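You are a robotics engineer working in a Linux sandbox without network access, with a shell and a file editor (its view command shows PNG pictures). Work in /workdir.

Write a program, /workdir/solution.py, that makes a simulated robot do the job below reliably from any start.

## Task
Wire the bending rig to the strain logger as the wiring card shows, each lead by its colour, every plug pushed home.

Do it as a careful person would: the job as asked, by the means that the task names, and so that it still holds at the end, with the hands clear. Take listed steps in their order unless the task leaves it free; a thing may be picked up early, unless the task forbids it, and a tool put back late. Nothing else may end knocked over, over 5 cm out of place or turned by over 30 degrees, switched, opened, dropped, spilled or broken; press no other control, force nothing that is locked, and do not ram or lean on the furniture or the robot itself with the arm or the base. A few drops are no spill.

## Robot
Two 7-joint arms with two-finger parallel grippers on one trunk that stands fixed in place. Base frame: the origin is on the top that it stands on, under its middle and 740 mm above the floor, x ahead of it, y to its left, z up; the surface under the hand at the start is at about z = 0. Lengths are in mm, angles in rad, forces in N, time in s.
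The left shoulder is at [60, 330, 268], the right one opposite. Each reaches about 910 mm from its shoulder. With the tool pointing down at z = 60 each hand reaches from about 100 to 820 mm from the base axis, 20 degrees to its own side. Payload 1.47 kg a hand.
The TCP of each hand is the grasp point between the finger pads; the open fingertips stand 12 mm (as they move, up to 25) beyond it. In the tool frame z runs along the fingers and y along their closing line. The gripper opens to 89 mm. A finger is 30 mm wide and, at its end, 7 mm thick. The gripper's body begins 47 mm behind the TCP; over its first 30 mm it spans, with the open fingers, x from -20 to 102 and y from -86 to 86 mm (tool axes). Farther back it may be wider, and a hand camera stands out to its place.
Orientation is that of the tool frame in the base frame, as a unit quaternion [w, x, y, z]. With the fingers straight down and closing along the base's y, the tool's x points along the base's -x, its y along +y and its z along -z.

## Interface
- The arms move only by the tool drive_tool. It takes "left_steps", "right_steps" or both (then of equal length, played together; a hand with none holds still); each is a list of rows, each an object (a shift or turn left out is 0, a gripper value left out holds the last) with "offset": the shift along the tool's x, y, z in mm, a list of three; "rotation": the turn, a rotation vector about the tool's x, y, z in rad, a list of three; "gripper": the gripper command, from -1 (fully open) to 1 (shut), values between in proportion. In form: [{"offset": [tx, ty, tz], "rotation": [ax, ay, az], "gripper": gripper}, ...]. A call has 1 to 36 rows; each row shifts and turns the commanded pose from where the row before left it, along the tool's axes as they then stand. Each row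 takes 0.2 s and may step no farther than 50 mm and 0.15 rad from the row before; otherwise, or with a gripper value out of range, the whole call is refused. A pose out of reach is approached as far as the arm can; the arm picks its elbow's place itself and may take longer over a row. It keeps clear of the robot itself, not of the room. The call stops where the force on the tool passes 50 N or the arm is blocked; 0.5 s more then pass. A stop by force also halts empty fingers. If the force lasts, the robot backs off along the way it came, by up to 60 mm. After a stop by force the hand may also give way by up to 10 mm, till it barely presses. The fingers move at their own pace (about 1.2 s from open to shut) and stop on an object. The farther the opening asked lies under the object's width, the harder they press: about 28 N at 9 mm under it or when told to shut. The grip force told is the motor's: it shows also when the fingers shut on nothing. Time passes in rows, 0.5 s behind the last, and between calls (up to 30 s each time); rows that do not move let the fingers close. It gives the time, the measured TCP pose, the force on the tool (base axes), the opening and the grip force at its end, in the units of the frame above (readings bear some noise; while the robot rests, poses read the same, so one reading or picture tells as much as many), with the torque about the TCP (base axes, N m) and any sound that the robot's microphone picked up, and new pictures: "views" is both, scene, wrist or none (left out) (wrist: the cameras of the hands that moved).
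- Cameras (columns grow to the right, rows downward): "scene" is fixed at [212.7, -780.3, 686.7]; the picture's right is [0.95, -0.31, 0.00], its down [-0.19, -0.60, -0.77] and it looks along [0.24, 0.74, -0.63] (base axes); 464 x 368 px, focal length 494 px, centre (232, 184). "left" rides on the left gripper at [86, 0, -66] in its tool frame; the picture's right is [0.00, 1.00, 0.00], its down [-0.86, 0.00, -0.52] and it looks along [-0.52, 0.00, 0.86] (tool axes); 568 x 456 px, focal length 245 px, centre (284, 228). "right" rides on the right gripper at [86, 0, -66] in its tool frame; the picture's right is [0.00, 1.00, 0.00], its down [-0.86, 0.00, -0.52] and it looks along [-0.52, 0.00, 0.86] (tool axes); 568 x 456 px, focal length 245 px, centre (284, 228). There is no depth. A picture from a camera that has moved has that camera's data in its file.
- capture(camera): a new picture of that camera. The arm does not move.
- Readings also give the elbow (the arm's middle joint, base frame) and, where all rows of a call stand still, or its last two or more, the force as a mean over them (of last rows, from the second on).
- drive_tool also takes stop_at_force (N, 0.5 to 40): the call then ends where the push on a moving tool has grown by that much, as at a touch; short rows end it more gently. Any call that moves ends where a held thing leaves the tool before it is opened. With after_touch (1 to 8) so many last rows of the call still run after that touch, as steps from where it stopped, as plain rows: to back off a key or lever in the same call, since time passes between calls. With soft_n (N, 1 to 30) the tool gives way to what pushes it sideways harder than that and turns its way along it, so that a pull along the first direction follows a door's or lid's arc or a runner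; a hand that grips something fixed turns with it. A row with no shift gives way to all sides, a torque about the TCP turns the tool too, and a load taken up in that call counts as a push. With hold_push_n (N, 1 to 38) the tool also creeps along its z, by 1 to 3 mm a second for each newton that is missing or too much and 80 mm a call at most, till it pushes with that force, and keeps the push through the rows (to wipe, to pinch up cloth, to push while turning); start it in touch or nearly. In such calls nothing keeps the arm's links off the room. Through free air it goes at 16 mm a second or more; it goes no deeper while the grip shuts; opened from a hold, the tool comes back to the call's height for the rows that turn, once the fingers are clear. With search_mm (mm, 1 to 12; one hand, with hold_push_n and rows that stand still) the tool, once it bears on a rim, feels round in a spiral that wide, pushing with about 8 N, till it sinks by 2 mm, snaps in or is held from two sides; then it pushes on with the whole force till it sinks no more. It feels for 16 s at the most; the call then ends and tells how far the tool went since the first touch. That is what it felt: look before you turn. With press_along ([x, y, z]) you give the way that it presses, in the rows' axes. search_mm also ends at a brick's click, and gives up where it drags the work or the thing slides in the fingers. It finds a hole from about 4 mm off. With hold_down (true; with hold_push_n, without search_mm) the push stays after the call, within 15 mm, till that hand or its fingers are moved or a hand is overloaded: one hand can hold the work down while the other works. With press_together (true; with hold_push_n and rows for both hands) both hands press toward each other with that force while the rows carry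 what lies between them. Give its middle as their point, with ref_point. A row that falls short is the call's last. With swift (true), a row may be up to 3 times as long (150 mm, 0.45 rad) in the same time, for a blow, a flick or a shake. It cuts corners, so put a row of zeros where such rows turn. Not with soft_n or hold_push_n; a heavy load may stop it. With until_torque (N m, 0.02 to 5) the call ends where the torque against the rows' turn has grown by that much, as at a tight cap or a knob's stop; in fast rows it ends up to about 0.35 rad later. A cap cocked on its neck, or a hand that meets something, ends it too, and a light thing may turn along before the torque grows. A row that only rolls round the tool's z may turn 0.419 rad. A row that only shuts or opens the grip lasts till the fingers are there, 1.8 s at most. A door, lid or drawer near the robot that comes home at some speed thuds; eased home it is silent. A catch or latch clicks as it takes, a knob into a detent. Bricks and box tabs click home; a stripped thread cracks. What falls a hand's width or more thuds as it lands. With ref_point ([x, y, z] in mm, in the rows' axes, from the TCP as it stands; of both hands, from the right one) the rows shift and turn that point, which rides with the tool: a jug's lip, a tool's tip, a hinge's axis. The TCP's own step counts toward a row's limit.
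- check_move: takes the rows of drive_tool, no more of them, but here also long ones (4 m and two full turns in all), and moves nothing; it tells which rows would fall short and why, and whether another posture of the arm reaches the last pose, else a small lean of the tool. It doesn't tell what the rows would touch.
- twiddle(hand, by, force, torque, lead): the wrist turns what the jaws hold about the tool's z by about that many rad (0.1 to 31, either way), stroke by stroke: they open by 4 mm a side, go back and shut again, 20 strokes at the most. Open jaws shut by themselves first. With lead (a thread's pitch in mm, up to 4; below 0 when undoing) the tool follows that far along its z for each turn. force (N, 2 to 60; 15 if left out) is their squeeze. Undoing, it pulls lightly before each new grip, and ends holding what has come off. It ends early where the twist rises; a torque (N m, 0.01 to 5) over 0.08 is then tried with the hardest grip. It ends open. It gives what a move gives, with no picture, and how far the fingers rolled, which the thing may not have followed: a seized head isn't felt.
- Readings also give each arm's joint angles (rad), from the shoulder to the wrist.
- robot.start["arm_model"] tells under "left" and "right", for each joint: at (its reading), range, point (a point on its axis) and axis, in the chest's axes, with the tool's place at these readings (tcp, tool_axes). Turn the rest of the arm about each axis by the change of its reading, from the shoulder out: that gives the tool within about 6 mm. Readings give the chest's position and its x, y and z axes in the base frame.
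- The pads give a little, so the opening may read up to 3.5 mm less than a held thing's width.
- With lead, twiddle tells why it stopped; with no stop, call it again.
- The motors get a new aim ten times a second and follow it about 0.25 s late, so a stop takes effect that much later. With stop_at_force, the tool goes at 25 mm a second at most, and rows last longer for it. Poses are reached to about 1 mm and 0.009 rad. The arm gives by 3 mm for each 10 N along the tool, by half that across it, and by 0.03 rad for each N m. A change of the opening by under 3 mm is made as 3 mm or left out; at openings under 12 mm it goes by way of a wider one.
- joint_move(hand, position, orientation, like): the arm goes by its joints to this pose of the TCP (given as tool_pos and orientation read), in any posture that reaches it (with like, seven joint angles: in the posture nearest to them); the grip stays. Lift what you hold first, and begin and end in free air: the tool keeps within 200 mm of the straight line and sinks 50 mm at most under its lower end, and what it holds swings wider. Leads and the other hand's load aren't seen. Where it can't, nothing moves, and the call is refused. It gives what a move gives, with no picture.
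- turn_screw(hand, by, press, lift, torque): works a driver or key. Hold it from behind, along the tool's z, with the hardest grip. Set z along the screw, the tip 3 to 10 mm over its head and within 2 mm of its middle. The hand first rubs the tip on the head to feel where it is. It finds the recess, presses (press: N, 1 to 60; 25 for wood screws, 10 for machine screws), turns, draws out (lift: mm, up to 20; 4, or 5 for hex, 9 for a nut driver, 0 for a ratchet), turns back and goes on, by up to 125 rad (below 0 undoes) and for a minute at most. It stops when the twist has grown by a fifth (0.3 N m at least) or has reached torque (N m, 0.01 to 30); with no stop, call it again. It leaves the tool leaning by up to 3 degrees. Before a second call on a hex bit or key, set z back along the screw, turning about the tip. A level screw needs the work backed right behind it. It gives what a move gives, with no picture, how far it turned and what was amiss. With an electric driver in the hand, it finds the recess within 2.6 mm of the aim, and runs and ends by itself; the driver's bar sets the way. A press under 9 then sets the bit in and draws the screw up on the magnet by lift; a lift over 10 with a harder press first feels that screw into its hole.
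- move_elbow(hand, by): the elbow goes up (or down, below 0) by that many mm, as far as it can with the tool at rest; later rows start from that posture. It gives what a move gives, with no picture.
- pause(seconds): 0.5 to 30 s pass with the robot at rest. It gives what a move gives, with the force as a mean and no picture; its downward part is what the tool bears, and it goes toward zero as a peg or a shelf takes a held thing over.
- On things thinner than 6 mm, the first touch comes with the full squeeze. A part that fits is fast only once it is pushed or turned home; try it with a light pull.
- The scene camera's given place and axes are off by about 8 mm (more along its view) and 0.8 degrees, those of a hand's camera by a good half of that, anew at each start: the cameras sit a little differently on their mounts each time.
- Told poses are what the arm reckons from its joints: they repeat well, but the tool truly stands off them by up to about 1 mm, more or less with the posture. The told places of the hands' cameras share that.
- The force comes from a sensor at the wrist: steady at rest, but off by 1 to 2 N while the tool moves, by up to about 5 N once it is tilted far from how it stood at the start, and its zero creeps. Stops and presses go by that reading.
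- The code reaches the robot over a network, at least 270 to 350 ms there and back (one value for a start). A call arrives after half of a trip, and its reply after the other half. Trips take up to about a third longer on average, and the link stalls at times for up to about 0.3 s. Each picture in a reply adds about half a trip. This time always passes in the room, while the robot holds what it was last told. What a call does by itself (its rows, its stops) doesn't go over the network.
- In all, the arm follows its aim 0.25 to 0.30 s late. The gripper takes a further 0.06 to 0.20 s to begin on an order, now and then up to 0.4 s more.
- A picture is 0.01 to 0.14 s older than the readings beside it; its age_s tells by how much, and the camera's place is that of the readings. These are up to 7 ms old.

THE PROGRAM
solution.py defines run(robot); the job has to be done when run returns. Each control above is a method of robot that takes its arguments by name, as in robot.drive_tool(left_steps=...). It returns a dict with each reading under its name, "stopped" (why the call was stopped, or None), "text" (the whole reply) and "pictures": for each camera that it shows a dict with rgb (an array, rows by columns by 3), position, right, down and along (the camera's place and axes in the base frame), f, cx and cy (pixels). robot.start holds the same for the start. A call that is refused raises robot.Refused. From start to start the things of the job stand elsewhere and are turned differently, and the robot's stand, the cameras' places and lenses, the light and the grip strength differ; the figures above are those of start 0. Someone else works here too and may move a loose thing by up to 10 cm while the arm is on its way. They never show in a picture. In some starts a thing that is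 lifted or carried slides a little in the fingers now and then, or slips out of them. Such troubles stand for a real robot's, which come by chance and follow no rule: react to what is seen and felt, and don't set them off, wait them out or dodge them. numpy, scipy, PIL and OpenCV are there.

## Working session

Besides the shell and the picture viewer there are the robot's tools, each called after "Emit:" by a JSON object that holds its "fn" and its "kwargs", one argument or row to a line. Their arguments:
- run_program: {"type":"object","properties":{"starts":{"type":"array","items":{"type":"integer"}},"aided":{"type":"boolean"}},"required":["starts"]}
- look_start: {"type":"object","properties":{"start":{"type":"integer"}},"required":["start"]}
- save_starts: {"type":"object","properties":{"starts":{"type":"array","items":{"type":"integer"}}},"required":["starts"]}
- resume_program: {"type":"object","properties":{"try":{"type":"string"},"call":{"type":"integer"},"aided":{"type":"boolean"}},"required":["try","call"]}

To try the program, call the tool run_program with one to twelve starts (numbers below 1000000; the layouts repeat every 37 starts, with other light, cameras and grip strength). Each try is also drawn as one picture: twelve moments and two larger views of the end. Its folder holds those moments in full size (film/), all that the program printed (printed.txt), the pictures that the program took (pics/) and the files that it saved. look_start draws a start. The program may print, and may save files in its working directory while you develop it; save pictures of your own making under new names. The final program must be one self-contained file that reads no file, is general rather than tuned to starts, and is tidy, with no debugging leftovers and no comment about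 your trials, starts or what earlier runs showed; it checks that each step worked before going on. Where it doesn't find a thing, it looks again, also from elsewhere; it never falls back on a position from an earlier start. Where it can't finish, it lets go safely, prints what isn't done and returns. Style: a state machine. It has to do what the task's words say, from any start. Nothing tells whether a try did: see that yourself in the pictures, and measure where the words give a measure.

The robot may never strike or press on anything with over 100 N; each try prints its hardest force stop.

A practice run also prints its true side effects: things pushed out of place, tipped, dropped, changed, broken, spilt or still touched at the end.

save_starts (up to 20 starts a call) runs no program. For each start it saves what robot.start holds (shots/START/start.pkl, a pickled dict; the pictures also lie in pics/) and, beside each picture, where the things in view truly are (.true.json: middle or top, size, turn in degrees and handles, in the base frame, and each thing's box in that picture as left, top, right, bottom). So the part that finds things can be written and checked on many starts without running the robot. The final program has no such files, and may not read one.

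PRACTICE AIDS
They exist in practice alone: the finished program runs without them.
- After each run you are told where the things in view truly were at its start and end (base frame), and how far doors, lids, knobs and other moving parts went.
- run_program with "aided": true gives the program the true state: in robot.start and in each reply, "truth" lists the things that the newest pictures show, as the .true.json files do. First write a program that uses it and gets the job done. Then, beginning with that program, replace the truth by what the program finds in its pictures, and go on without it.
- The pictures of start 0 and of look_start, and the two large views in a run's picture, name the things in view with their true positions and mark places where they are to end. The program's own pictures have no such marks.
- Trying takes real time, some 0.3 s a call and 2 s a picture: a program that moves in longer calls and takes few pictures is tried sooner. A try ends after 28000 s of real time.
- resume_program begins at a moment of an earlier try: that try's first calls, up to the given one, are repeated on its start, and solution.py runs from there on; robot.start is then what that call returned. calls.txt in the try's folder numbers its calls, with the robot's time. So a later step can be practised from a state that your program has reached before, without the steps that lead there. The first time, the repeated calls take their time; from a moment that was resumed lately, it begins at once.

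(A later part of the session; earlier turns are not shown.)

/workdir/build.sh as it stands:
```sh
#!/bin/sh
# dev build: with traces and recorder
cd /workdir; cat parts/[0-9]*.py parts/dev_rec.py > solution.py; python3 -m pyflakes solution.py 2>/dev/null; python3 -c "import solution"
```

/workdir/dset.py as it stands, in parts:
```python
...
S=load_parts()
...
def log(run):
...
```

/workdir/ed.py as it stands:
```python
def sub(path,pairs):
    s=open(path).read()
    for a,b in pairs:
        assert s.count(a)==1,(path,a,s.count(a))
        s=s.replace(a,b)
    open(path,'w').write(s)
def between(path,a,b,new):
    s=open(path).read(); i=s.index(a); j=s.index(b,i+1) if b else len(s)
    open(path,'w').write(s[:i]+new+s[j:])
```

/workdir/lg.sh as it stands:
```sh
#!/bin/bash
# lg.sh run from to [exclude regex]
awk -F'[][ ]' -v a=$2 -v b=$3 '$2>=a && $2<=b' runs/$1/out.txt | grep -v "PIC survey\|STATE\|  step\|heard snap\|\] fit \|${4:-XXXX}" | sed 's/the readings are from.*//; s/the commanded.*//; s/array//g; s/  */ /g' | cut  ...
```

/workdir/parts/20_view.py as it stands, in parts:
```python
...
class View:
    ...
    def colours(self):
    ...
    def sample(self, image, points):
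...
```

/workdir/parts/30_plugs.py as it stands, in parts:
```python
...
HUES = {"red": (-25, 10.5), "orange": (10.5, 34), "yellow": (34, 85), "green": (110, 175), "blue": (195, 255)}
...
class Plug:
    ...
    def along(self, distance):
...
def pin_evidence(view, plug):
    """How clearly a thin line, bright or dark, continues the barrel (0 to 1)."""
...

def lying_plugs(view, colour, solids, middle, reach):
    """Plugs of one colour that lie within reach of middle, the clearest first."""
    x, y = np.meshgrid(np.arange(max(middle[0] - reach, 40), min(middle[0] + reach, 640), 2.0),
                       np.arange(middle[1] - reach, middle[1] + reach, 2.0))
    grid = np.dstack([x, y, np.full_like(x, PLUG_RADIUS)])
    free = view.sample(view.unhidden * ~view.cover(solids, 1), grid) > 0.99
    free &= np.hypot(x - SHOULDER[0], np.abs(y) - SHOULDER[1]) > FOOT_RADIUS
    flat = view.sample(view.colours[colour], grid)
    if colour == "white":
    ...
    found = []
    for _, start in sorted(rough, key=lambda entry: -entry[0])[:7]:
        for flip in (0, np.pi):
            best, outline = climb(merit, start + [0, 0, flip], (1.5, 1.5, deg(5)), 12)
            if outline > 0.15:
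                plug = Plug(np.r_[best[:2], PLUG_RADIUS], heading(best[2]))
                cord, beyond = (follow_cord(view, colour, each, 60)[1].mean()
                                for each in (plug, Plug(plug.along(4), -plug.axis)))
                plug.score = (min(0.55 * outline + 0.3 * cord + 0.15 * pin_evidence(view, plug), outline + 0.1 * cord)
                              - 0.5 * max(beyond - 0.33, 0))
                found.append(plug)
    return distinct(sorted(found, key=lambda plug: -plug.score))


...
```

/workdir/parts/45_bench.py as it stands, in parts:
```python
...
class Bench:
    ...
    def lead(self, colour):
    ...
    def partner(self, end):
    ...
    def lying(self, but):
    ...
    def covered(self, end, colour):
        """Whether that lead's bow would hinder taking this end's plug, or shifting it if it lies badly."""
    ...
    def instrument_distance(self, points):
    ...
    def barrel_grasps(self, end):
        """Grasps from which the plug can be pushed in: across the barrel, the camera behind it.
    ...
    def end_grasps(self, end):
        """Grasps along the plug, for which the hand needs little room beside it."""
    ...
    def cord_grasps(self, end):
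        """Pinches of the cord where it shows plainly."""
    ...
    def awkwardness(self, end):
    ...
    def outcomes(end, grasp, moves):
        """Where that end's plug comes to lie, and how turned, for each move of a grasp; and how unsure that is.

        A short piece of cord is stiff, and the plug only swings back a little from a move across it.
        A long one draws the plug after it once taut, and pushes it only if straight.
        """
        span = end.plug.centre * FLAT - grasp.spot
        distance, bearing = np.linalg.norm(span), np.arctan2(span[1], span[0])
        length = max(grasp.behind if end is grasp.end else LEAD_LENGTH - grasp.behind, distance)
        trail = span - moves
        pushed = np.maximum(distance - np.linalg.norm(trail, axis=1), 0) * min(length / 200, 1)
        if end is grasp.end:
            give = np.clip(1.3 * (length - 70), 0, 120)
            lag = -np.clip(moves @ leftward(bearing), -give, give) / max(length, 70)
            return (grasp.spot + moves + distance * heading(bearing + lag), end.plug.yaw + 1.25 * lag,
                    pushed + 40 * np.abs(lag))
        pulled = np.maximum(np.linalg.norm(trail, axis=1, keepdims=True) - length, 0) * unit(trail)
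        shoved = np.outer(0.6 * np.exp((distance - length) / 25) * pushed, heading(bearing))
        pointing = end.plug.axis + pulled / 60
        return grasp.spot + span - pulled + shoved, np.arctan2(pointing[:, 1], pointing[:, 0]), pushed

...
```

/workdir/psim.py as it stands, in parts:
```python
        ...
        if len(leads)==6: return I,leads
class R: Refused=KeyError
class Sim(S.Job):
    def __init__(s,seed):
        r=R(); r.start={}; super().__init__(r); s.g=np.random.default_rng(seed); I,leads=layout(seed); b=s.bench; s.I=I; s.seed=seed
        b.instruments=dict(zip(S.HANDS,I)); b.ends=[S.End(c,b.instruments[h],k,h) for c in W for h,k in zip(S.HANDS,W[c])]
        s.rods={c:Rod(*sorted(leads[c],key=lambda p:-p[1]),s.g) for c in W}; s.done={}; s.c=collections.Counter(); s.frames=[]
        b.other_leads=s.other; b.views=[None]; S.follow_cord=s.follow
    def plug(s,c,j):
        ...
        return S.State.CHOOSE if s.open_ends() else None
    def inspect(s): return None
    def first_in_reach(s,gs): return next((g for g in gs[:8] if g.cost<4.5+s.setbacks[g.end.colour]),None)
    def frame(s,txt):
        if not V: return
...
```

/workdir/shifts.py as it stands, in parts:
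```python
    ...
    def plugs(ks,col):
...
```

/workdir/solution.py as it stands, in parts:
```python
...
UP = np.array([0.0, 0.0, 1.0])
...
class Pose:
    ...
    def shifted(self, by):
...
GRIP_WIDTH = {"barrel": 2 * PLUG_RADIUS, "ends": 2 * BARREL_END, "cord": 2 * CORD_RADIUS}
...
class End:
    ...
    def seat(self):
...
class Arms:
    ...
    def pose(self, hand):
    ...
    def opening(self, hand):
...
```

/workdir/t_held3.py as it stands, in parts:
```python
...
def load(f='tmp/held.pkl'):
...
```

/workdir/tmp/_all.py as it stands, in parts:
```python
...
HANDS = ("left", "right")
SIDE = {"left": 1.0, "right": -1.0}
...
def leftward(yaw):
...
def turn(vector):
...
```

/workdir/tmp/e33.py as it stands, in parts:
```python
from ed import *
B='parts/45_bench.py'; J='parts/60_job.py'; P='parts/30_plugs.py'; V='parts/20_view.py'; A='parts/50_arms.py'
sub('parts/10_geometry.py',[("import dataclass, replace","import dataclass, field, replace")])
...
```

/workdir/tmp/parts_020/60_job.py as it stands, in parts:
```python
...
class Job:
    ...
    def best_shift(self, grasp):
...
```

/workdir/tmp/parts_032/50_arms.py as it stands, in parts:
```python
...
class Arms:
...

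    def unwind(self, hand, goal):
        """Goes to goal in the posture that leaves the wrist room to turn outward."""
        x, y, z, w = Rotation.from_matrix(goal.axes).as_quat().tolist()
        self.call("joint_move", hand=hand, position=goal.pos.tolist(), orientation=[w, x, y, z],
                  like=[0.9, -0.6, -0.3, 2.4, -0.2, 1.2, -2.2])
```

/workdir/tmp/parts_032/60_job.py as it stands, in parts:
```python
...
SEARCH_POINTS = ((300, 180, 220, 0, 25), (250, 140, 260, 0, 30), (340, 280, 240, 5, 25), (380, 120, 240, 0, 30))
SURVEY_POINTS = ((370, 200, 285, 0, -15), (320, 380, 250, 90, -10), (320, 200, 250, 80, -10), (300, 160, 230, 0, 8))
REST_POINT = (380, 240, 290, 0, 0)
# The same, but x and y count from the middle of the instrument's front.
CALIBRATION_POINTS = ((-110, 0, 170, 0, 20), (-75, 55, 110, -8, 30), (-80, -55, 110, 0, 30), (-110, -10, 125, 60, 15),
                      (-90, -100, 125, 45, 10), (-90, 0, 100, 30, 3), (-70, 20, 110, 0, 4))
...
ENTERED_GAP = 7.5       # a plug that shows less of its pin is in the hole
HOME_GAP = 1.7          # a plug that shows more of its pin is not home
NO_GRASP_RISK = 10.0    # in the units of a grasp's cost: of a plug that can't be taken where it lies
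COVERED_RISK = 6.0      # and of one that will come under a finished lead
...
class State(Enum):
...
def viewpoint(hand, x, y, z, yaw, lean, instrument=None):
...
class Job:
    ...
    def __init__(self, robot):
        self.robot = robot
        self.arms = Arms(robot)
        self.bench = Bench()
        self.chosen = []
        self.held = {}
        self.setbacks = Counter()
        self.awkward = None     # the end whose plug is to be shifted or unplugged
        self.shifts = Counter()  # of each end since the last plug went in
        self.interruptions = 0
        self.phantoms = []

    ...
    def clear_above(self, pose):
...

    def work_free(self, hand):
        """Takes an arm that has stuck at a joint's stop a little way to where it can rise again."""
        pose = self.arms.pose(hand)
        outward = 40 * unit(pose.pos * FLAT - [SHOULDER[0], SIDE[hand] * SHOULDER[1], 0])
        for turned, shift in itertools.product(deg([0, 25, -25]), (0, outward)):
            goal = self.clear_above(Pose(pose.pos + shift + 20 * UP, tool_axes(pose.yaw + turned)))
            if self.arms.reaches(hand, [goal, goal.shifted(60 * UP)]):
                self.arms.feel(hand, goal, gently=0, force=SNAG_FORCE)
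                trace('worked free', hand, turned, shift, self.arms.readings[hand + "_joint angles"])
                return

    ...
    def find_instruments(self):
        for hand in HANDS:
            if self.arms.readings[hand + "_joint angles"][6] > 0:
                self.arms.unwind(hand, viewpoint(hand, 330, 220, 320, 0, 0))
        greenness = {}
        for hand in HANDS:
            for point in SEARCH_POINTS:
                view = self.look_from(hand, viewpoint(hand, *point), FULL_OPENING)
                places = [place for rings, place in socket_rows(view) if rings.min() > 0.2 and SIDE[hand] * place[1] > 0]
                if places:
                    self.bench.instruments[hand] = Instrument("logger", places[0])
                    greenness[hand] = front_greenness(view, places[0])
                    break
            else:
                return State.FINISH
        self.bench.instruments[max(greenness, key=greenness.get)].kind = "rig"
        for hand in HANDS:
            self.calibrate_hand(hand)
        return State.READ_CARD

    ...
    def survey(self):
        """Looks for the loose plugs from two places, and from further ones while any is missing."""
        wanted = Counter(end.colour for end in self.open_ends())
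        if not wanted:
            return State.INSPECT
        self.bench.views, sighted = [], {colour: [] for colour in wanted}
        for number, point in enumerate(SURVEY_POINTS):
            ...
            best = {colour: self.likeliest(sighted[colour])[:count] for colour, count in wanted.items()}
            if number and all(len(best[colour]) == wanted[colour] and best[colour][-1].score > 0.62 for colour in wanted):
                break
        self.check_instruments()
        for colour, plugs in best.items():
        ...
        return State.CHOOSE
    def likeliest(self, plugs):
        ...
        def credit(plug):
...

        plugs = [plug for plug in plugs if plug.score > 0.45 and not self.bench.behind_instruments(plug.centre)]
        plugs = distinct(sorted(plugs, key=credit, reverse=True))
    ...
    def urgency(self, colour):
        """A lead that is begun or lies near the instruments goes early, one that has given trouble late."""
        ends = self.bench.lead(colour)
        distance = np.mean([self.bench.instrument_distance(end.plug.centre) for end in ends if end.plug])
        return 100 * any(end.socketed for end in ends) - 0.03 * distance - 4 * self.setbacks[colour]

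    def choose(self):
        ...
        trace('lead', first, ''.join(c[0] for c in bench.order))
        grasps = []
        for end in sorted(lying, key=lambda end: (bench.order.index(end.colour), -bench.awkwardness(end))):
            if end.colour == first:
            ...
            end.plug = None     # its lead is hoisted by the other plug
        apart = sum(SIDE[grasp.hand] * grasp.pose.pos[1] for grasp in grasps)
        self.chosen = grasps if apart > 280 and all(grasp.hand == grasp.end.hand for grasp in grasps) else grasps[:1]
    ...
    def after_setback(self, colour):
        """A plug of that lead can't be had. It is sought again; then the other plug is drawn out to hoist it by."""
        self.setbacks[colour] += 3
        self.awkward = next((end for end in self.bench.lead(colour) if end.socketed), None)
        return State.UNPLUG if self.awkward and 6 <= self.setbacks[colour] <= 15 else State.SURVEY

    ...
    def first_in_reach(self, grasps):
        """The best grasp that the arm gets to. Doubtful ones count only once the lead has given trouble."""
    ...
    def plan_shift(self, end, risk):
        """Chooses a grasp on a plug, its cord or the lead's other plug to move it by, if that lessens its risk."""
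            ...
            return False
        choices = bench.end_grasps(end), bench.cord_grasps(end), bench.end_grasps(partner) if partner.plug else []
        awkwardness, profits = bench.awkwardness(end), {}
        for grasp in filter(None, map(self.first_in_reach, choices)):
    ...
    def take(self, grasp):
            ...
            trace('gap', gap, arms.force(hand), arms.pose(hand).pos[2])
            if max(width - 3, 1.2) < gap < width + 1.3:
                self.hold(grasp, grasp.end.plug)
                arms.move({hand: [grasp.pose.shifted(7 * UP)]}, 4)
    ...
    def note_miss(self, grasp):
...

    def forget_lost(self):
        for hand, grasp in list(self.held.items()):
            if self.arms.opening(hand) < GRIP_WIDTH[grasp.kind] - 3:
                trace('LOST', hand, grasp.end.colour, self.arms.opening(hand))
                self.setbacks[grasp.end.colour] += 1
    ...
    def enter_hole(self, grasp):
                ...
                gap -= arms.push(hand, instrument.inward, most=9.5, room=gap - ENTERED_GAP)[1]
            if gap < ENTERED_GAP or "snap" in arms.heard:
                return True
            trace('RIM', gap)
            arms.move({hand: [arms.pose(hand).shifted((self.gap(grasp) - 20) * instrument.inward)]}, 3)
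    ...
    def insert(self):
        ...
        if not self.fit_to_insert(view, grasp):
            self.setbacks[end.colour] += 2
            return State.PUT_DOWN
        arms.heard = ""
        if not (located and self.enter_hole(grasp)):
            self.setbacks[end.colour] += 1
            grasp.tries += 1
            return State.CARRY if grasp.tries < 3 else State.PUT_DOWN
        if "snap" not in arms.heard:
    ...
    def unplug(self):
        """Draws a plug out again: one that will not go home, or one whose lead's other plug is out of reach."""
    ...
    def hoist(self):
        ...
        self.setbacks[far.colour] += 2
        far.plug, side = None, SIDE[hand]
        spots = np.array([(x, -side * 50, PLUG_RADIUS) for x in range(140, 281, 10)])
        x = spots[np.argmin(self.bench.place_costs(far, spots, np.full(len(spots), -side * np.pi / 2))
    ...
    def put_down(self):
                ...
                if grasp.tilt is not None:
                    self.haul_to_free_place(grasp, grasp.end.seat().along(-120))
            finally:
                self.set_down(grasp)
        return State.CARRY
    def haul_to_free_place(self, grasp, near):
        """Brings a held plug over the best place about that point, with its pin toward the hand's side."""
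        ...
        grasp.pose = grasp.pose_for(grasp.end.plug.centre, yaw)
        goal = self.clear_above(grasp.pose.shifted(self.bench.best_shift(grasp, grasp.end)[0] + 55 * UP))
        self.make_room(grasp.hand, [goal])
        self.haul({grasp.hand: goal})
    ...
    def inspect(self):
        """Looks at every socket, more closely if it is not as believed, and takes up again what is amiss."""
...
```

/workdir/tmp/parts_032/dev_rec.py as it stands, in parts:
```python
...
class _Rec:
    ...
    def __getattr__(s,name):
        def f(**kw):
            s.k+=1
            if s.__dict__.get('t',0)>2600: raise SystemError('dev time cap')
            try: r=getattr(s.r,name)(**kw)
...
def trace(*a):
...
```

```bash
cd /workdir && python3 - <<'EOF'
from ed import *
B='parts/45_bench.py'; J='parts/60_job.py'; P='parts/30_plugs.py'; V='parts/20_view.py'; A='parts/50_arms.py'
sub(B,[("""        A short piece of cord is stiff, and the plug only swings back a little from a move across it.
        A long one draws the plug after it once taut, and pushes it only if straight.
""","""        The plug near the grasp goes along, but swings back from a move across its cord.
        The far one is drawn after it once the cord is taut, and pushed only if the cord is straight.
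""")])
sub(P,[("""                plug.score = (min(0.55 * outline + 0.3 * cord + 0.15 * pin_evidence(view, plug), outline + 0.1 * cord)
                              - 0.5 * max(beyond - 0.33, 0))
""","""                plug.score = (min(0.55 * outline + 0.3 * cord + 0.15 * pin_evidence(view, plug), outline + 0.1 * cord)
                              - 0.5 * max(beyond - 0.33, 0) - 0.3 * (colour == "white") * coloured_share(view, plug))
"""),
("""def lying_plugs(""",'''def coloured_share(view, plug):
    points = plug.along(np.arange(-12, 13, 3))[:, None] + np.outer([-3, 0, 3], leftward(plug.yaw))
    return np.mean(np.max([view.sample(view.colours[hue], points) for hue in HUES], axis=0) > 0.17)


def lying_plugs('''),
])
sub(A,[('''    def unwind(self, hand, goal):
        """Goes to goal in the posture that leaves the wrist room to turn outward."""
''','''    def twisted(self, hand):
        """Whether the shoulder or the wrist is turned the way round in which it soon meets a stop."""
        angles = self.readings[hand + "_joint angles"]
        return angles[2] > 1.3 or angles[6] > 0

    def unwind(self, hand, goal):
        """Goes from one high pose to another, into the posture that leaves shoulder and wrist room to turn."""
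''')])
sub(J,[
("(300, 160, 230, 0, 8))","(300, 170, 280, 0, -15))"),
("""            if self.arms.readings[hand + "_joint angles"][6] > 0:
                self.arms.unwind(hand, viewpoint(hand, 330, 220, 320, 0, 0))
""","""            if self.arms.twisted(hand):
                self.arms.unwind(hand, viewpoint(hand, *UNWINDING_POINT))
"""),
("REST_POINT = (380, 240, 290, 0, 0)\n","REST_POINT = (380, 240, 290, 0, 0)\nUNWINDING_POINT = (330, 220, 320, 0, 0)\n"),
])
EOF
cat > t_q.py <<'EOF'
from dset import *
for r in sorted(glob.glob('runs/029_*')+glob.glob('runs/032_*')):
    L=log(r); rd={}; out={h:[] for h in S.HANDS}
    for n,kw,x in L:
        rd.update(x)
        if n=='capture' and kw['camera'] in S.HANDS:
            h=kw['camera']; p=rd[h+'_tool_pos']
            if abs(p[0]-370)<3 and abs(abs(p[1])-200)<3 and abs(p[2]-285)<3: out[h].append(rd[h+'_joint angles'])
    np.set_printoptions(precision=1)
    for h in S.HANDS:
        q=np.array(out[h]); print(r[5:],h[0],'start',np.array(L[0][2][h+'_joint angles'])[[0,1,2,6]],'first',q[0],'j3',q[:,2].min().round(1),q[:,2].max().round(1),'j7',q[:,6].min().round(1),q[:,6].max().round(1))
EOF
python3 t_q.py
```

```text
029_start370002 l start [ 0.9 -0.4 -0.2 -2.5] first [ 0.4 -0.3 -0.1  2.1  0.1  1.5 -2.8] j3 -0.3 0.4 j7 -2.9 -2.7
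029_start370002 r start [ 1.4 -0.5 -0.8 -2.4] first [ 1.4 -0.5 -0.9  2.1 -0.2  1.6 -2.5] j3 -0.9 0.3 j7 -2.9 -2.4
029_start37023 l start [ 0.9 -0.5 -0.3 -2.5] first [ 0.5 -0.3 -0.1  2.1  0.1  1.5 -2.8] j3 -1.1 0.1 j7 -2.8 -2.1
029_start37023 r start [ 1.1 -0.6 -0.4 -2.4] first [ 0.9 -0.3 -0.5  2.1 -0.   1.5 -2.7] j3 -0.9 -0.3 j7 -2.7 -2.4
029_start41 l start [ 0.9 -0.3 -0.2 -2.5] first [ 0.4 -0.3 -0.   2.1  0.1  1.5 -2.8] j3 -0.1 2.4 j7 -2.9 -2.1
029_start41 r start [ 1.6 -0.7 -0.9 -2.4] first [ 1.8 -0.8 -1.1  2.1 -0.5  1.7 -2.2] j3 -1.1 -0.1 j7 -2.8 -2.2
029_start44 l start [ 1.4 -0.8 -0.8 -2.3] first [ 1.6 -0.6 -1.   2.1 -0.3  1.6 -2.4] j3 -1.0 -1.0 j7 -2.4 -2.4
029_start44 r start [ 1.  -0.3 -0.3 -2.4] first [ 0.5 -0.3 -0.2  2.1  0.1  1.5 -2.8] j3 -0.7 -0.2 j7 -2.8 -2.6
029_start47 l start [ 1.2 -0.5 -0.5 -2.4] first [ 0.9 -0.3 -0.5  2.1 -0.   1.5 -2.7] j3 -1.1 0.2 j7 -2.9 -2.1
029_start47 r start [ 1.1 -0.5 -0.4 -2.4] first [ 0.7 -0.3 -0.3  2.1  0.   1.5 -2.7] j3 -1.1 0.4 j7 -2.9 -2.0
029_start50 l start [ 0.7 -0.3 -0.1 -2.5] first [ 1.9 -0.9 -1.1  2.1 -0.5  1.7 -2.1] j3 -1.1 -0.2 j7 -2.8 -2.1
029_start50 r start [ 1.3 -0.7 -0.7 -2.4] first [ 1.2 -0.4 -0.7  2.1 -0.1  1.5 -2.6] j3 -1.1 0.1 j7 -2.9 -2.2
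029_start555006 l start [ 0.4  0.1  0.3 -2.4] first [-1.4  0.7  2.1  2.1 -0.4  1.7 -2.3] j3 2.1 2.3 j7 -2.5 -2.3
029_start555006 r start [ 1.3 -0.8 -0.7 -2.4] first [ 1.5 -0.5 -0.9  2.1 -0.3  1.6 -2.4] j3 -1.0 -0.5 j7 -2.7 -2.3
029_start59 l start [ 0.6 -0.5 -0.3 -2.7] first [ 0.2 -0.3  0.1  2.1  0.1  1.5 -2.8] j3 -0.9 0.1 j7 -2.8 -2.4
029_start59 r start [ 1.1 -0.5 -0.4 -2.4] first [ 0.7 -0.3 -0.3  2.1  0.   1.5 -2.7] j3 -0.9 -0.1 j7 -2.8 -2.4
029_start63 l start [ 1.1 -0.5 -0.4 -2.4] first [ 0.7 -0.3 -0.3  2.1  0.   1.5 -2.7] j3 -0.9 0.4 j7 -2.9 -2.4
029_start63 r start [ 1.1 -0.5 -0.4 -2.4] first [ 0.8 -0.3 -0.4  2.1 -0.   1.5 -2.7] j3 -1.1 0.4 j7 -2.9 -2.1
029_start740009 l start [ 1.3 -0.7 -0.8 -2.4] first [ 1.5 -0.6 -1.   2.1 -0.3  1.6 -2.4] j3 -1.0 -0.2 j7 -2.8 -2.3
029_start740009 r start [ 0.9 -0.3 -0.3 -2.4] first [ 0.4 -0.3 -0.   2.1  0.1  1.5 -2.8] j3 -1.0 0.2 j7 -2.9 -2.4
029_start74025 l start [ 0.7 -0.4 -0.3 -2.7] first [ 0.  -0.3  0.3  2.1  0.1  1.5 -2.9] j3 -0.8 0.3 j7 -2.9 -2.6
029_start74025 r start [ 1.  -0.4 -0.3 -2.4] first [ 0.7 -0.3 -0.3  2.1  0.   1.5 -2.7] j3 -0.9 0.6 j7 -3.0 -2.4
029_start925011 l start [ 0.7 -0.3 -0.1 -2.5] first [ 0.2 -0.3  0.1  2.1  0.1  1.5 -2.8] j3 -0.6 0.1 j7 -2.8 -2.6
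029_start925011 r start [ 1.1 -0.4 -0.4 -2.4] first [ 1.5 -0.6 -0.9  2.1 -0.3  1.6 -2.4] j3 -1.0 -0.2 j7 -2.8 -2.4
032_start38 l start [ 0.9 -0.6 -0.3 -2.5] first [ 0.5 -0.3 -0.1  2.1  0.1  1.5 -2.8] j3 -0.8 0.4 j7 -2.9 -2.5
032_start38 r start [ 1.1 -0.4 -0.4 -2.4] first [ 0.8 -0.3 -0.4  2.1 -0.   1.5 -2.7] j3 -0.9 0.3 j7 -2.9 -2.4
032_start40 l start [ 1.4 -1.  -0.7 -2.3] first [ 1.3 -0.4 -0.8  2.1 -0.2  1.5 -2.6] j3 -1.0 0.2 j7 -2.9 -2.4
032_start40 r start [ 0.7  0.   0.1 -2.3] first [ 0.1 -0.3  0.2  2.1  0.1  1.5 -2.9] j3 -0.4 2.4 j7 -2.9 -2.3
032_start44 l start [ 1.4 -0.8 -0.8 -2.3] first [ 1.6 -0.6 -1.   2.1 -0.3  1.6 -2.4] j3 -1.0 0.1 j7 -2.8 -2.4
032_start44 r start [ 1.  -0.3 -0.3 -2.4] first [ 0.5 -0.3 -0.2  2.1  0.1  1.5 -2.8] j3 -0.8 0.4 j7 -2.9 -2.6
032_start45 l start [ 0.9 -0.4 -0.2 -2.5] first [ 0.4 -0.3 -0.   2.1  0.1  1.5 -2.8] j3 -0.8 0.6 j7 -3.0 -2.6
032_start45 r start [ 1.3 -0.7 -0.7 -2.4] first [ 1.5 -0.5 -0.9  2.1 -0.3  1.6 -2.4] j3 -0.9 0.3 j7 -2.9 -2.4
032_start47 l start [ 1.2 -0.5 -0.5 -2.4] first [ 0.9 -0.3 -0.4  2.1 -0.   1.5 -2.7] j3 -0.8 0.1 j7 -2.8 -2.6
032_start47 r start [ 1.1 -0.5 -0.4 -2.4] first [ 0.7 -0.3 -0.3  2.1  0.   1.5 -2.7] j3 -0.8 0.2 j7 -2.9 -2.5
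032_start49 l start [ 0.9 -0.3 -0.2 -2.5] first [ 0.3 -0.3  0.   2.1  0.1  1.5 -2.8] j3 -0.7 2.3 j7 -2.9 -2.3
032_start49 r start [ 1.1 -0.5 -0.4 -2.4] first [ 0.8 -0.3 -0.4  2.1 -0.   1.5 -2.7] j3 -0.8 0.4 j7 -2.9 -2.5
032_start50 l start [ 0.7 -0.3 -0.1 -2.5] first [ 1.3 -0.4 -0.8  2.1 -0.2  1.5 -2.6] j3 -0.9 0.3 j7 -2.9 -2.5
032_start50 r start [ 1.3 -0.7 -0.7 -2.4] first [ 1.2 -0.4 -0.8  2.1 -0.1  1.5 -2.6] j3 -1.0 0.2 j7 -2.9 -2.3
032_start52 l start [ 0.9 -0.5 -0.6 -2.7] first [ 0.6 -0.3 -0.2  2.1  0.   1.5 -2.8] j3 -0.8 0.3 j7 -2.9 -2.5
032_start52 r start [ 0.5  0.   0.1 -2.5] first [-1.9  0.4  2.4  2.1 -0.1  1.5 -2.6] j3 2.1 2.5 j7 -2.6 -2.3
032_start555006 l start [ 0.4  0.1  0.3 -2.4] first [-1.4  0.7  2.1  2.1 -0.4  1.7 -2.3] j3 2.1 2.5 j7 -2.6 -2.3
032_start555006 r start [ 1.3 -0.8 -0.7 -2.4] first [ 1.5 -0.5 -0.9  2.1 -0.3  1.6 -2.4] j3 -1.1 -0.1 j7 -2.8 -2.2
032_start74025 l start [ 0.7 -0.4 -0.3 -2.7] first [ 0.  -0.3  0.3  2.1  0.1  1.5 -2.9] j3 -0.9 0.4 j7 -2.9 -2.5
032_start74025 r start [ 1.  -0.4 -0.3 -2.4] first [ 0.7 -0.3 -0.3  2.1  0.   1.5 -2.8] j3 -0.9 0.1 j7 -2.8 -2.5
```

```bash
cd /workdir && python3 - <<'EOF'
from ed import *
B='parts/45_bench.py'; J='parts/60_job.py'; P='parts/30_plugs.py'; V='parts/20_view.py'; A='parts/50_arms.py'
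sub(J,[
("""        for hand in HANDS:
            if self.arms.twisted(hand):
                self.arms.unwind(hand, viewpoint(hand, *UNWINDING_POINT))
""","""        self.untwist()
"""),
("""    def work_free(self, hand):""",'''    def untwist(self):
        """Brings the arms, whose hands are high and face ahead, into their best posture."""
        for hand in filter(self.arms.twisted, HANDS):
            with suppress(self.robot.Refused):
                self.arms.unwind(hand, viewpoint(hand, *UNWINDING_POINT))
                trace('UNWOUND', hand, self.arms.readings[hand + "_joint angles"])

    def work_free(self, hand):'''),
("""            if number and all(len(best[colour]) == wanted[colour] and best[colour][-1].score > 0.62 for colour in wanted):
                break
""","""            if number == 0:
                self.untwist()
            elif all(len(plugs) == wanted[colour] and plugs[-1].score > SURE_SCORE for colour, plugs in best.items()):
                break
"""),
("""NO_GRASP_RISK =""","""SURE_SCORE = 0.63       # a plug that shows less clearly may be something else
NO_GRASP_RISK ="""),
("plugs if plug.score > 0.45 and","plugs if credit(plug) > 0.45 and"),
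("""        self.interruptions = 0
""","""        self.hoisted = None     # the colour of the lead that was last laid out afresh
        self.interruptions = 0
"""),
('''"""A lead that is begun or lies near the instruments goes early, one that has given trouble late."""''',
 '''"""A lead that is begun, lies on top or near the instruments goes early, one that has given trouble late."""'''),
("""        return 100 * any(end.socketed for end in ends) - 0.03""","""        begun = colour == self.hoisted or any(end.socketed for end in ends)
        return 100 * begun - 0.03"""),
("""        far.plug, side = None, SIDE[hand]
""","""        self.hoisted, far.plug, side = far.colour, None, SIDE[hand]
        self.shifts.clear()
"""),
("""        choices = bench.end_grasps(end), bench.cord_grasps(end), bench.end_grasps(partner) if partner.plug else []
""","""        choices = [bench.end_grasps(end)]
        if end.plug.score > SURE_SCORE:
            choices += [bench.cord_grasps(end), bench.end_grasps(partner) if partner.plug else []]
"""),
("""            if max(width - 3, 1.2) < gap < width + 1.3:
""","""            if grasp.kind != "cord" and gap < width - 3:
                self.phantoms.append(grasp.end.plug.centre)
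            elif 1.2 < gap < width + 1.3:
"""),
])
between(J,"        grasps = []\n        for end in sorted(lying","        apart = sum(",'''        lying.sort(key=lambda end: (bench.order.index(end.colour), -bench.awkwardness(end)))
        options = {end: self.first_in_reach(bench.barrel_grasps(end)) for end in lying if end.colour == first}
        grasps = list(filter(None, options.values()))
        for end, grasp in options.items():
            trace('choose', end.colour, end.hand, grasp and (grasp.hand, grasp.opening, round(float(grasp.cost), 2)), bench.instrument_distance(end.plug.centre))
            if not grasp and self.shifts[end]:
                end.bad_places.append(end.plug.centre)
            if self.shifts[end] < (4 if grasps else 9) and self.plan_shift(end, grasp.cost if grasp else NO_GRASP_RISK):
                return State.SHIFT
        untaken = [end for end in bench.lead(first) if not end.socketed and not options.get(end)]
        if not grasps or any(not self.shifts[end] for end in untaken) and self.setbacks[first] < 3:
            return self.after_setback(first)
        for end in lying[len(options):]:
            if not untaken and self.shifts[end] < 3 and bench.covered(end, first) and self.plan_shift(end, COVERED_RISK):
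                return State.SHIFT
        for end in untaken:
            end.plug = None     # its lead is hoisted by the other plug
''')
EOF
sed -n '/def choose(self)/,/def after_setback/p' parts/60_job.py; cat tmp/det2.log; ls -la tmp/det2.pkl
```

```text
    def choose(self):
        """Has plugs shifted that lie badly or would come under a finished lead; then takes the next lead."""
        bench = self.bench
        lying = [end for end in self.open_ends() if end.plug]
        if not lying:
            return State.INSPECT
        bench.plan_order({end.colour: self.urgency(end.colour) for end in lying})
        first = bench.order[0]
        trace('lead', first, ''.join(c[0] for c in bench.order))
        lying.sort(key=lambda end: (bench.order.index(end.colour), -bench.awkwardness(end)))
        options = {end: self.first_in_reach(bench.barrel_grasps(end)) for end in lying if end.colour == first}
        grasps = list(filter(None, options.values()))
        for end, grasp in options.items():
            trace('choose', end.colour, end.hand, grasp and (grasp.hand, grasp.opening, round(float(grasp.cost), 2)), bench.instrument_distance(end.plug.centre))
            if not grasp and self.shifts[end]:
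                end.bad_places.append(end.plug.centre)
            if self.shifts[end] < (4 if grasps else 9) and self.plan_shift(end, grasp.cost if grasp else NO_GRASP_RISK):
                return State.SHIFT
        untaken = [end for end in bench.lead(first) if not end.socketed and not options.get(end)]
        if not grasps or any(not self.shifts[end] for end in untaken) and self.setbacks[first] < 3:
            return self.after_setback(first)
        for end in lying[len(options):]:
            if not untaken and self.shifts[end] < 3 and bench.covered(end, first) and self.plan_shift(end, COVERED_RISK):
                return State.SHIFT
        for end in untaken:
            end.plug = None     # its lead is hoisted by the other plug
        apart = sum(SIDE[grasp.hand] * grasp.pose.pos[1] for grasp in grasps)
        self.chosen = grasps if apart > 280 and all(grasp.hand == grasp.end.hand for grasp in grasps) else grasps[:1]
        return State.PICK

    def after_setback(self, colour):
-rw-r--r-- 1 agent agent 1224520 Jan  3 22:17 tmp/det2.pkl
```

```bash
cd /workdir && python3 - <<'EOF'
from ed import *
J='parts/60_job.py'
sub(J,[("if not grasp and self.shifts[end]:","if not grasp:"),
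("""        self.setbacks[colour] += 3
""","""        self.setbacks[colour] += 3
        self.hoisted = None
""")])
EOF
W=170 ./lg.sh 032_start38 1028 1106 'seen|step|STATE|survey|tilt'; cat pz.py pc.py pv.py
```

```text
[1028 2255] choose yellow right ('right', 26, 0.0) 204.78
[1030 2262] PIC close yellow left [(([-1.2, 0.5]), 0, 83)]
[1032 2269] down yellow left barrel cost 0.39 touched True off [ 0.8 -0.2 -0.7] [0. 0. 1.6]
[1034 2276] gap 14.8 [ 0.5 -0.2 -0.1] 26.4
[1036 2277] PIC close yellow right [(([ 0.8, -0.7]), 0, 85)]
[1038 2284] down yellow right barrel cost 0.0 touched True off [-0.4 0.3 0. ] [-0.3 -0.3 -0.7]
[1040 2287] gap 13.6 [-0.1 0. -1.2] 27.3
[1045 2292] tilt yellow left -5.0 [ -5. -10. -15.]
[1046 2292] tilt yellow right 0.0 [ 0. 5. 10.]
[1048 2305] PIC held yellow left track True [-1. -1. 0.] hold [-7.5 0. 19.9] seen [-7.5 -0.7 19.6] -0.67 0.44 gap 15.2 
[1050 2310] PIC down 
[1056 2327] PIC held yellow right track True [-0. 0.1 0. ] hold [-7.4 0. 20.9] seen [-7. 0.3 21.1] 4.67 0.58 gap 13.6 
[1059 2334] feel (0, 0) 8.83 [-0.3 0.4 -1.9]
[1068 2347] INSERTED yellow right True [-3.5 0.8 -3.6]
[1076 2360] seen green [(402, 268, 56, 78), (351, -208, -77, 73)]
[1076 2360] seen red [(331, 383, 74, 82), (176, 63, 150, 84)]
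[1076 2360] seen yellow [(374, 245, 60, 81)]
[1076 2360] seen blue [(304, 405, 89, 79), (200, 9, 178, 81)]
[1076 2360] lead yellow ygbr
[1077 2360] choose yellow left ('left', 26, 1.3) 107.26
[1078 2360] shift options yellow left 60 [('cord', 'l', 'l', 2.5, -0.8)]
[1080 2366] PIC close yellow left [(([0.1, 2.7]), -1, 86)]
[1082 2373] down yellow left barrel cost 1.04 touched True off [-0.5 -0.8 3. ] [-0.1 0. 2. ]
[1084 2380] gap 14.0 [-0.2 0.1 0.6] 29.4
[1088 2385] tilt yellow left -5.0 [ -5. -10. -15.]
[1090 2389] PIC held yellow left track True [0.3 0.1 0. ] hold [-11.8 0. 23.3] seen [-11.8 0.6 23.1] 5.34 0.54 gap 14.0 
[1093 2397] feel (0, 0) 0.77 [ 0. -0.3 0.3]
[1096 2401] INSERTED yellow left False [ 0.2 0. -0.1]
[1100 2406] PIC press yellow left None
[1104 2410] judge yellow left 2 []
# pz.py run:k ... : zoomed lower middle of the pictures (held plug)
from dset import *
from mont import mont
ims=[]
for a in sys.argv[1:]:
    r,k=a.split(':'); r='runs/'+r; k=int(k); L=log(r)
    for c,p in (L[k][2].get('pictures') or {}).items():
        f=sorted(glob.glob(r+'/pix/*_%s.png'%c),key=lambda s:int(s.split('/')[-1].split('_')[0]))[p['idx']]
        im=(255*(cv2.imread(f)/255)**.7).astype(np.uint8)[180:380,174:394]; im=cv2.resize(im,None,fx=2,fy=2,interpolation=cv2.INTER_CUBIC); cv2.putText(im,a,(4,16),0,.6,(0,255,255),2); ims.append(im)
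mont(ims,3,'tmp/m.png',1)
# pc.py run:k:x:y ... : crops round a table point in the (up to 3 best) survey pictures that end at call k
from dset import *
from mont import mont
ims=[];C={}
for a in sys.argv[1:]:
    r,k,x,y=a.split(':'); k=int(k); p=np.array([float(x),float(y),7])
    V=views('runs/'+r,ks=range(k-11,k+1))
    V=[d for d in V if k-12<d['k']<=k and d['view'].sample(d['view'].unhidden,p[None])[0]>.9]
    for d in (sorted(V,key=lambda d:d['view'].grain(p))*3)[:3]:
        u=d['view'].project(p); im=cv2.getRectSubPix(cv2.imread(d['file']),(72,72),tuple(u)); print(a,d['k'],im[36,36,::-1],end='; ')
        im=cv2.resize(im,None,fx=3,fy=3,interpolation=cv2.INTER_CUBIC); cv2.putText(im,'%s %d'%(r[4:],d['k']),(4,14),0,.5,(255,0,255),1); ims.append(im)
    print()
mont(ims,6,'tmp/m.png',1)
# pv.py run k1 k2 ... : montage of the pictures taken at these calls
from dset import *
from mont import mont
r='runs/'+sys.argv[1]; ks=[int(a) for a in sys.argv[2:]]; L=log(r); ims=[]
for k in ks:
    for c,p in (L[k][2].get('pictures') or {}).items():
        f=sorted(glob.glob(r+'/pix/*_%s.png'%c),key=lambda s:int(s.split('/')[-1].split('_')[0]))[p['idx']]
        im=(255*(cv2.imread(f)/255)**.75).astype(np.uint8); cv2.putText(im,'%d %s'%(k,c),(4,16),0,.6,(0,255,255),2); ims.append(im)
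mont(ims,3 if len(ims)!=4 else 2,'tmp/m.png',.9)
```

```bash
cd /workdir && python3 pz.py 032_start38:1030 032_start38:1048 032_start38:1080 032_start38:1090 032_start38:1100 032_start38:1142; W=200 ./lg.sh 032_start38 1088 1097 'zzz';  W=170 ./lg.sh 032_start38 1140 1176 'seen|STATE|survey|tilt'
```

```text
[1088 2385] tilt yellow left -5.0 [ -5. -10. -15.]
[1090 2389] PIC held yellow left track True [0.3 0.1 0. ] hold [-11.8 0. 23.3] seen [-11.8 0.6 23.1] 5.34 0.54 gap 14.0 
[1093 2397] feel (0, 0) 0.77 [ 0. -0.3 0.3]
[1096 2401] INSERTED yellow left False [ 0.2 0. -0.1]
[1140 2490] choose yellow left ('left', 26, 0.0) 68.25
[1142 2495] PIC close yellow left [(([0.1, 2.5]), -1, 83)]
[1144 2502] down yellow left barrel cost 0.0 touched True off [-0.8 1.1 -1. ] [-0.1 -0.3 0.7]
[1146 2505] gap 13.6 [0.2 0. 0.2] 26.3
[1150 2510] tilt yellow left -5.0 [ -5. -10. -15.]
[1152 2514] PIC held yellow left track True [-0.4 0.4 0. ] hold [-6.3 -0. 19.8] seen [-6.5 0.5 20. ] 6.59 0.56 gap 13.6 
[1155 2521] feel (0, 0) 5.34 [ 2.9 -1. -1.4]
[1164 2534] INSERTED yellow left False [-1.6 -0.1 -8.8]
[1168 2540] PIC press yellow left 0.25
[1175 2554] PRESSED yellow left True 9.21
```

View /workdir/tmp/m.png

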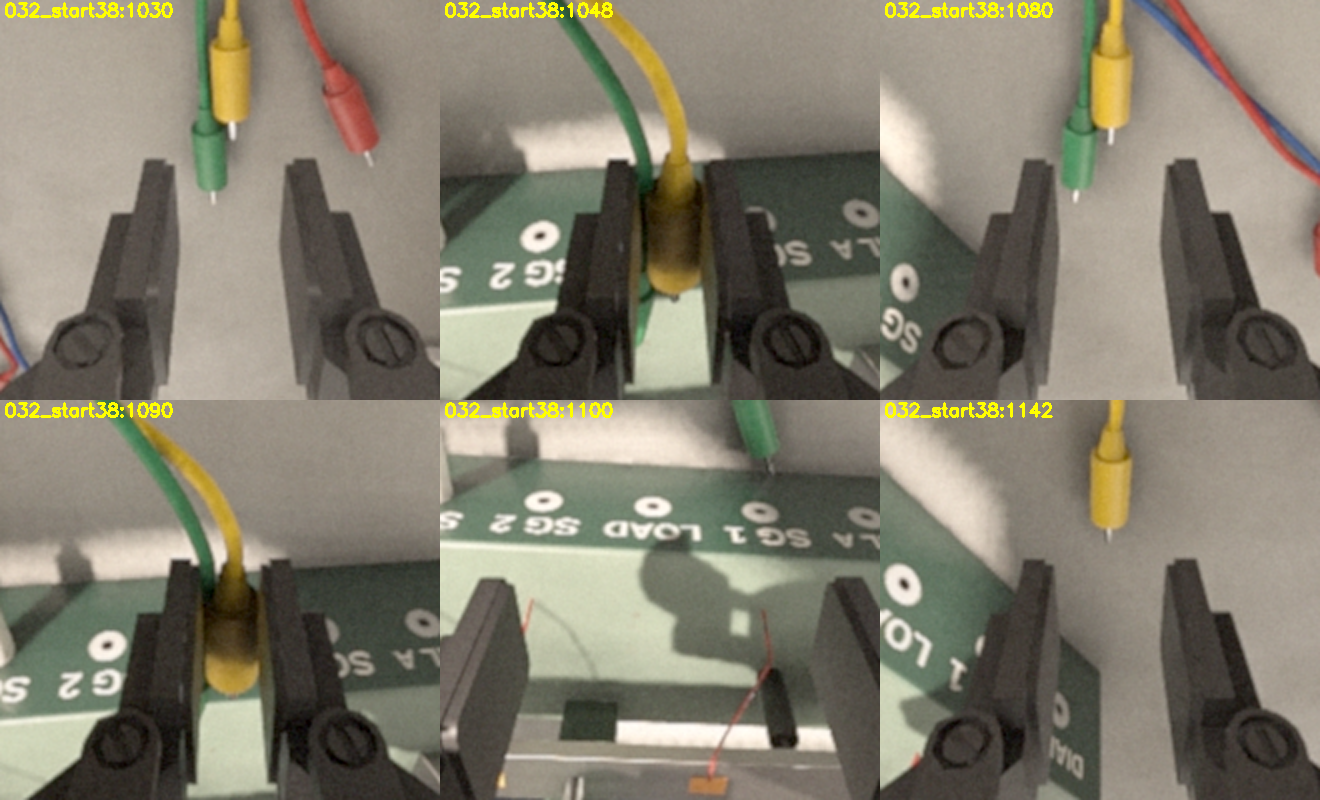

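```bash
cd /workdir && python3 - <<'EOF'
from ed import *
J='parts/60_job.py'
sub(J,[("""        goal = self.clear_above(grasp.pose.shifted(self.bench.best_shift(grasp, grasp.end)[0] + 55 * UP))
""","""        grasp.pose = grasp.pose.shifted(self.bench.best_shift(grasp, grasp.end)[0])
        goal = self.clear_above(grasp.pose.shifted(55 * UP))
"""),
("""                    self.haul_to_free_place(grasp, grasp.end.seat().along(-120))
""","""                    self.haul_to_free_place(grasp, grasp.end.seat().along(-120))
                    self.note_miss(grasp)
"""),
("""            self.setbacks[end.colour] += 2
            return State.PUT_DOWN
""","""            self.setbacks[end.colour] += 1
            return State.PUT_DOWN
"""),
("""            if gap < ENTERED_GAP or "snap" in arms.heard:
                return True
""","""            if self.lost(grasp):
                return False
            if gap < ENTERED_GAP or "snap" in arms.heard:
                return True
"""),
("""    def forget_lost(self):
""","""    def lost(self, grasp):
        return self.arms.opening(grasp.hand) < GRIP_WIDTH[grasp.kind] - 3

    def forget_lost(self):
"""),
("            if self.arms.opening(hand) < GRIP_WIDTH[grasp.kind] - 3:\n","            if self.lost(grasp):\n"),
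])
sub('psim.py',[("b.views=[None];","b.views=[FV()];"),("class R: Refused=KeyError","class R: Refused=KeyError\nclass FV:\n    glare=None\n    def sample(s,im,p): return np.zeros(p.shape[:-1])"),
("    def inspect(s): return None\n","    def inspect(s): return None\n    def unplug(s): return S.State.SURVEY\n")])
EOF
./build.sh && python3 lint.py solution.py; sleep 420; cat tmp/det2.log; ls -la tmp/det2.pkl
```

```text
undefined {}
unused []
unknown attr set()
-rw-r--r-- 1 agent agent 1137726 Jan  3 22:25 tmp/det2.pkl
```

```bash
cd /workdir && cat > t_det3.py <<'EOF'
import pickle,numpy as np,collections
O=pickle.load(open('tmp/det2.pkl','rb'))
for c in ['red','orange','yellow','green','blue','white']:
    T=[o['s'] for o in O if o['c']==c and o['true']]; F=[o for o in O if o['c']==c and not o['true'] and o['sure']]
    print(c,len(T),np.percentile(T,[5,25,50]).round(2),'false',len(F),[sum(o['s']>t for o in F) for t in(.45,.55,.6,.63)],[(o['r'][:12],o['k'],o['p'].round().tolist(),round(o['s'],2)) for o in sorted(F,key=lambda o:-o['s'])[:4] if o['s']>.55])
EOF
python3 t_det3.py; time python3 psim.py 60 20
```

```text
red 672 [0.6  0.78 0.82] false 59 [np.int64(28), np.int64(1), np.int64(1), np.int64(0)] [('start38', 1072, [339.0, 58.0], np.float64(0.6))]
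orange 575 [0.56 0.78 0.84] false 120 [np.int64(83), np.int64(18), np.int64(14), np.int64(7)] [('start38', 243, [255.0, -151.0], np.float64(0.67)), ('start50', 257, [614.0, -201.0], np.float64(0.66)), ('start50', 500, [614.0, -201.0], np.float64(0.65)), ('start50', 230, [621.0, -196.0], np.float64(0.64))]
yellow 418 [0.72 0.8  0.83] false 451 [np.int64(337), np.int64(15), np.int64(2), np.int64(0)] [('start45', 361, [339.0, 307.0], np.float64(0.63)), ('start45', 421, [339.0, 308.0], np.float64(0.6)), ('start45', 91, [342.0, 297.0], np.float64(0.58)), ('start49', 98, [448.0, 188.0], np.float64(0.57))]
green 764 [0.52 0.73 0.77] false 1 [np.int64(0), np.int64(0), np.int64(0), np.int64(0)] []
blue 658 [0.61 0.76 0.79] false 71 [np.int64(24), np.int64(0), np.int64(0), np.int64(0)] []
white 485 [0.54 0.73 0.79] false 511 [np.int64(270), np.int64(39), np.int64(16), np.int64(7)] [('start45', 963, [436.0, 368.0], np.float64(0.68)), ('start45', 884, [279.0, -32.0], np.float64(0.67)), ('start49', 559, [261.0, -32.0], np.float64(0.65)), ('start45', 939, [436.0, 369.0], np.float64(0.65))]
{'shift': 526, 'ends': 496, 'late': 338, 'cross': np.int64(248), 'cord': 30, 'under': 2, 'near': 4, 'costly': np.int64(3), 'dirtyshift': 2, 'pocket': 1, 'single': 1}
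undone []
single [1018]
dirty []
costly [41, 1004, 1006]
under [40, 1018]
dirtyshift [1006]
pocket [1008]
near [41, 47, 1008, 1014]
many [(1004, 14), (1006, 16)]
real	8m21.163s
user	16m23.145s
sys	0m6.059s
```

```bash
cd /workdir && python3 - <<'EOF'
import glob,collections
d=collections.defaultdict(list)
for r in sorted(glob.glob('runs/0[23]*')):
    n=int(r[5:8]); s=int(r.split('start')[1])
    if n>=24: d[s%37].append(n)
print({k:d.get(k) for k in range(27)})
EOF
cp -r parts tmp/parts_033; sed -i 's/>2600: raise/>3400: raise/' parts/dev_rec.py; ./build.sh; python3 lint.py solution.py; df -h /workdir | tail -1
```

```text
{0: [26], 1: [26, 32], 2: [29], 3: [24, 26, 32], 4: [29, 30], 5: [26, 27], 6: [29, 30, 32], 7: [29, 31, 32], 8: [26, 32], 9: [29], 10: [29, 30, 32], 11: [29], 12: [26, 32], 13: [25, 26, 27, 28, 29, 30, 32], 14: None, 15: [26, 32], 16: [26], 17: [27], 18: [27], 19: [27], 20: [27], 21: [27], 22: [27, 29], 23: [26, 27, 29], 24: [27], 25: [29, 32], 26: [29]}
undefined {}
unused []
unknown attr set()
/dev/vda        252G  3.7G   78G   5% /
```

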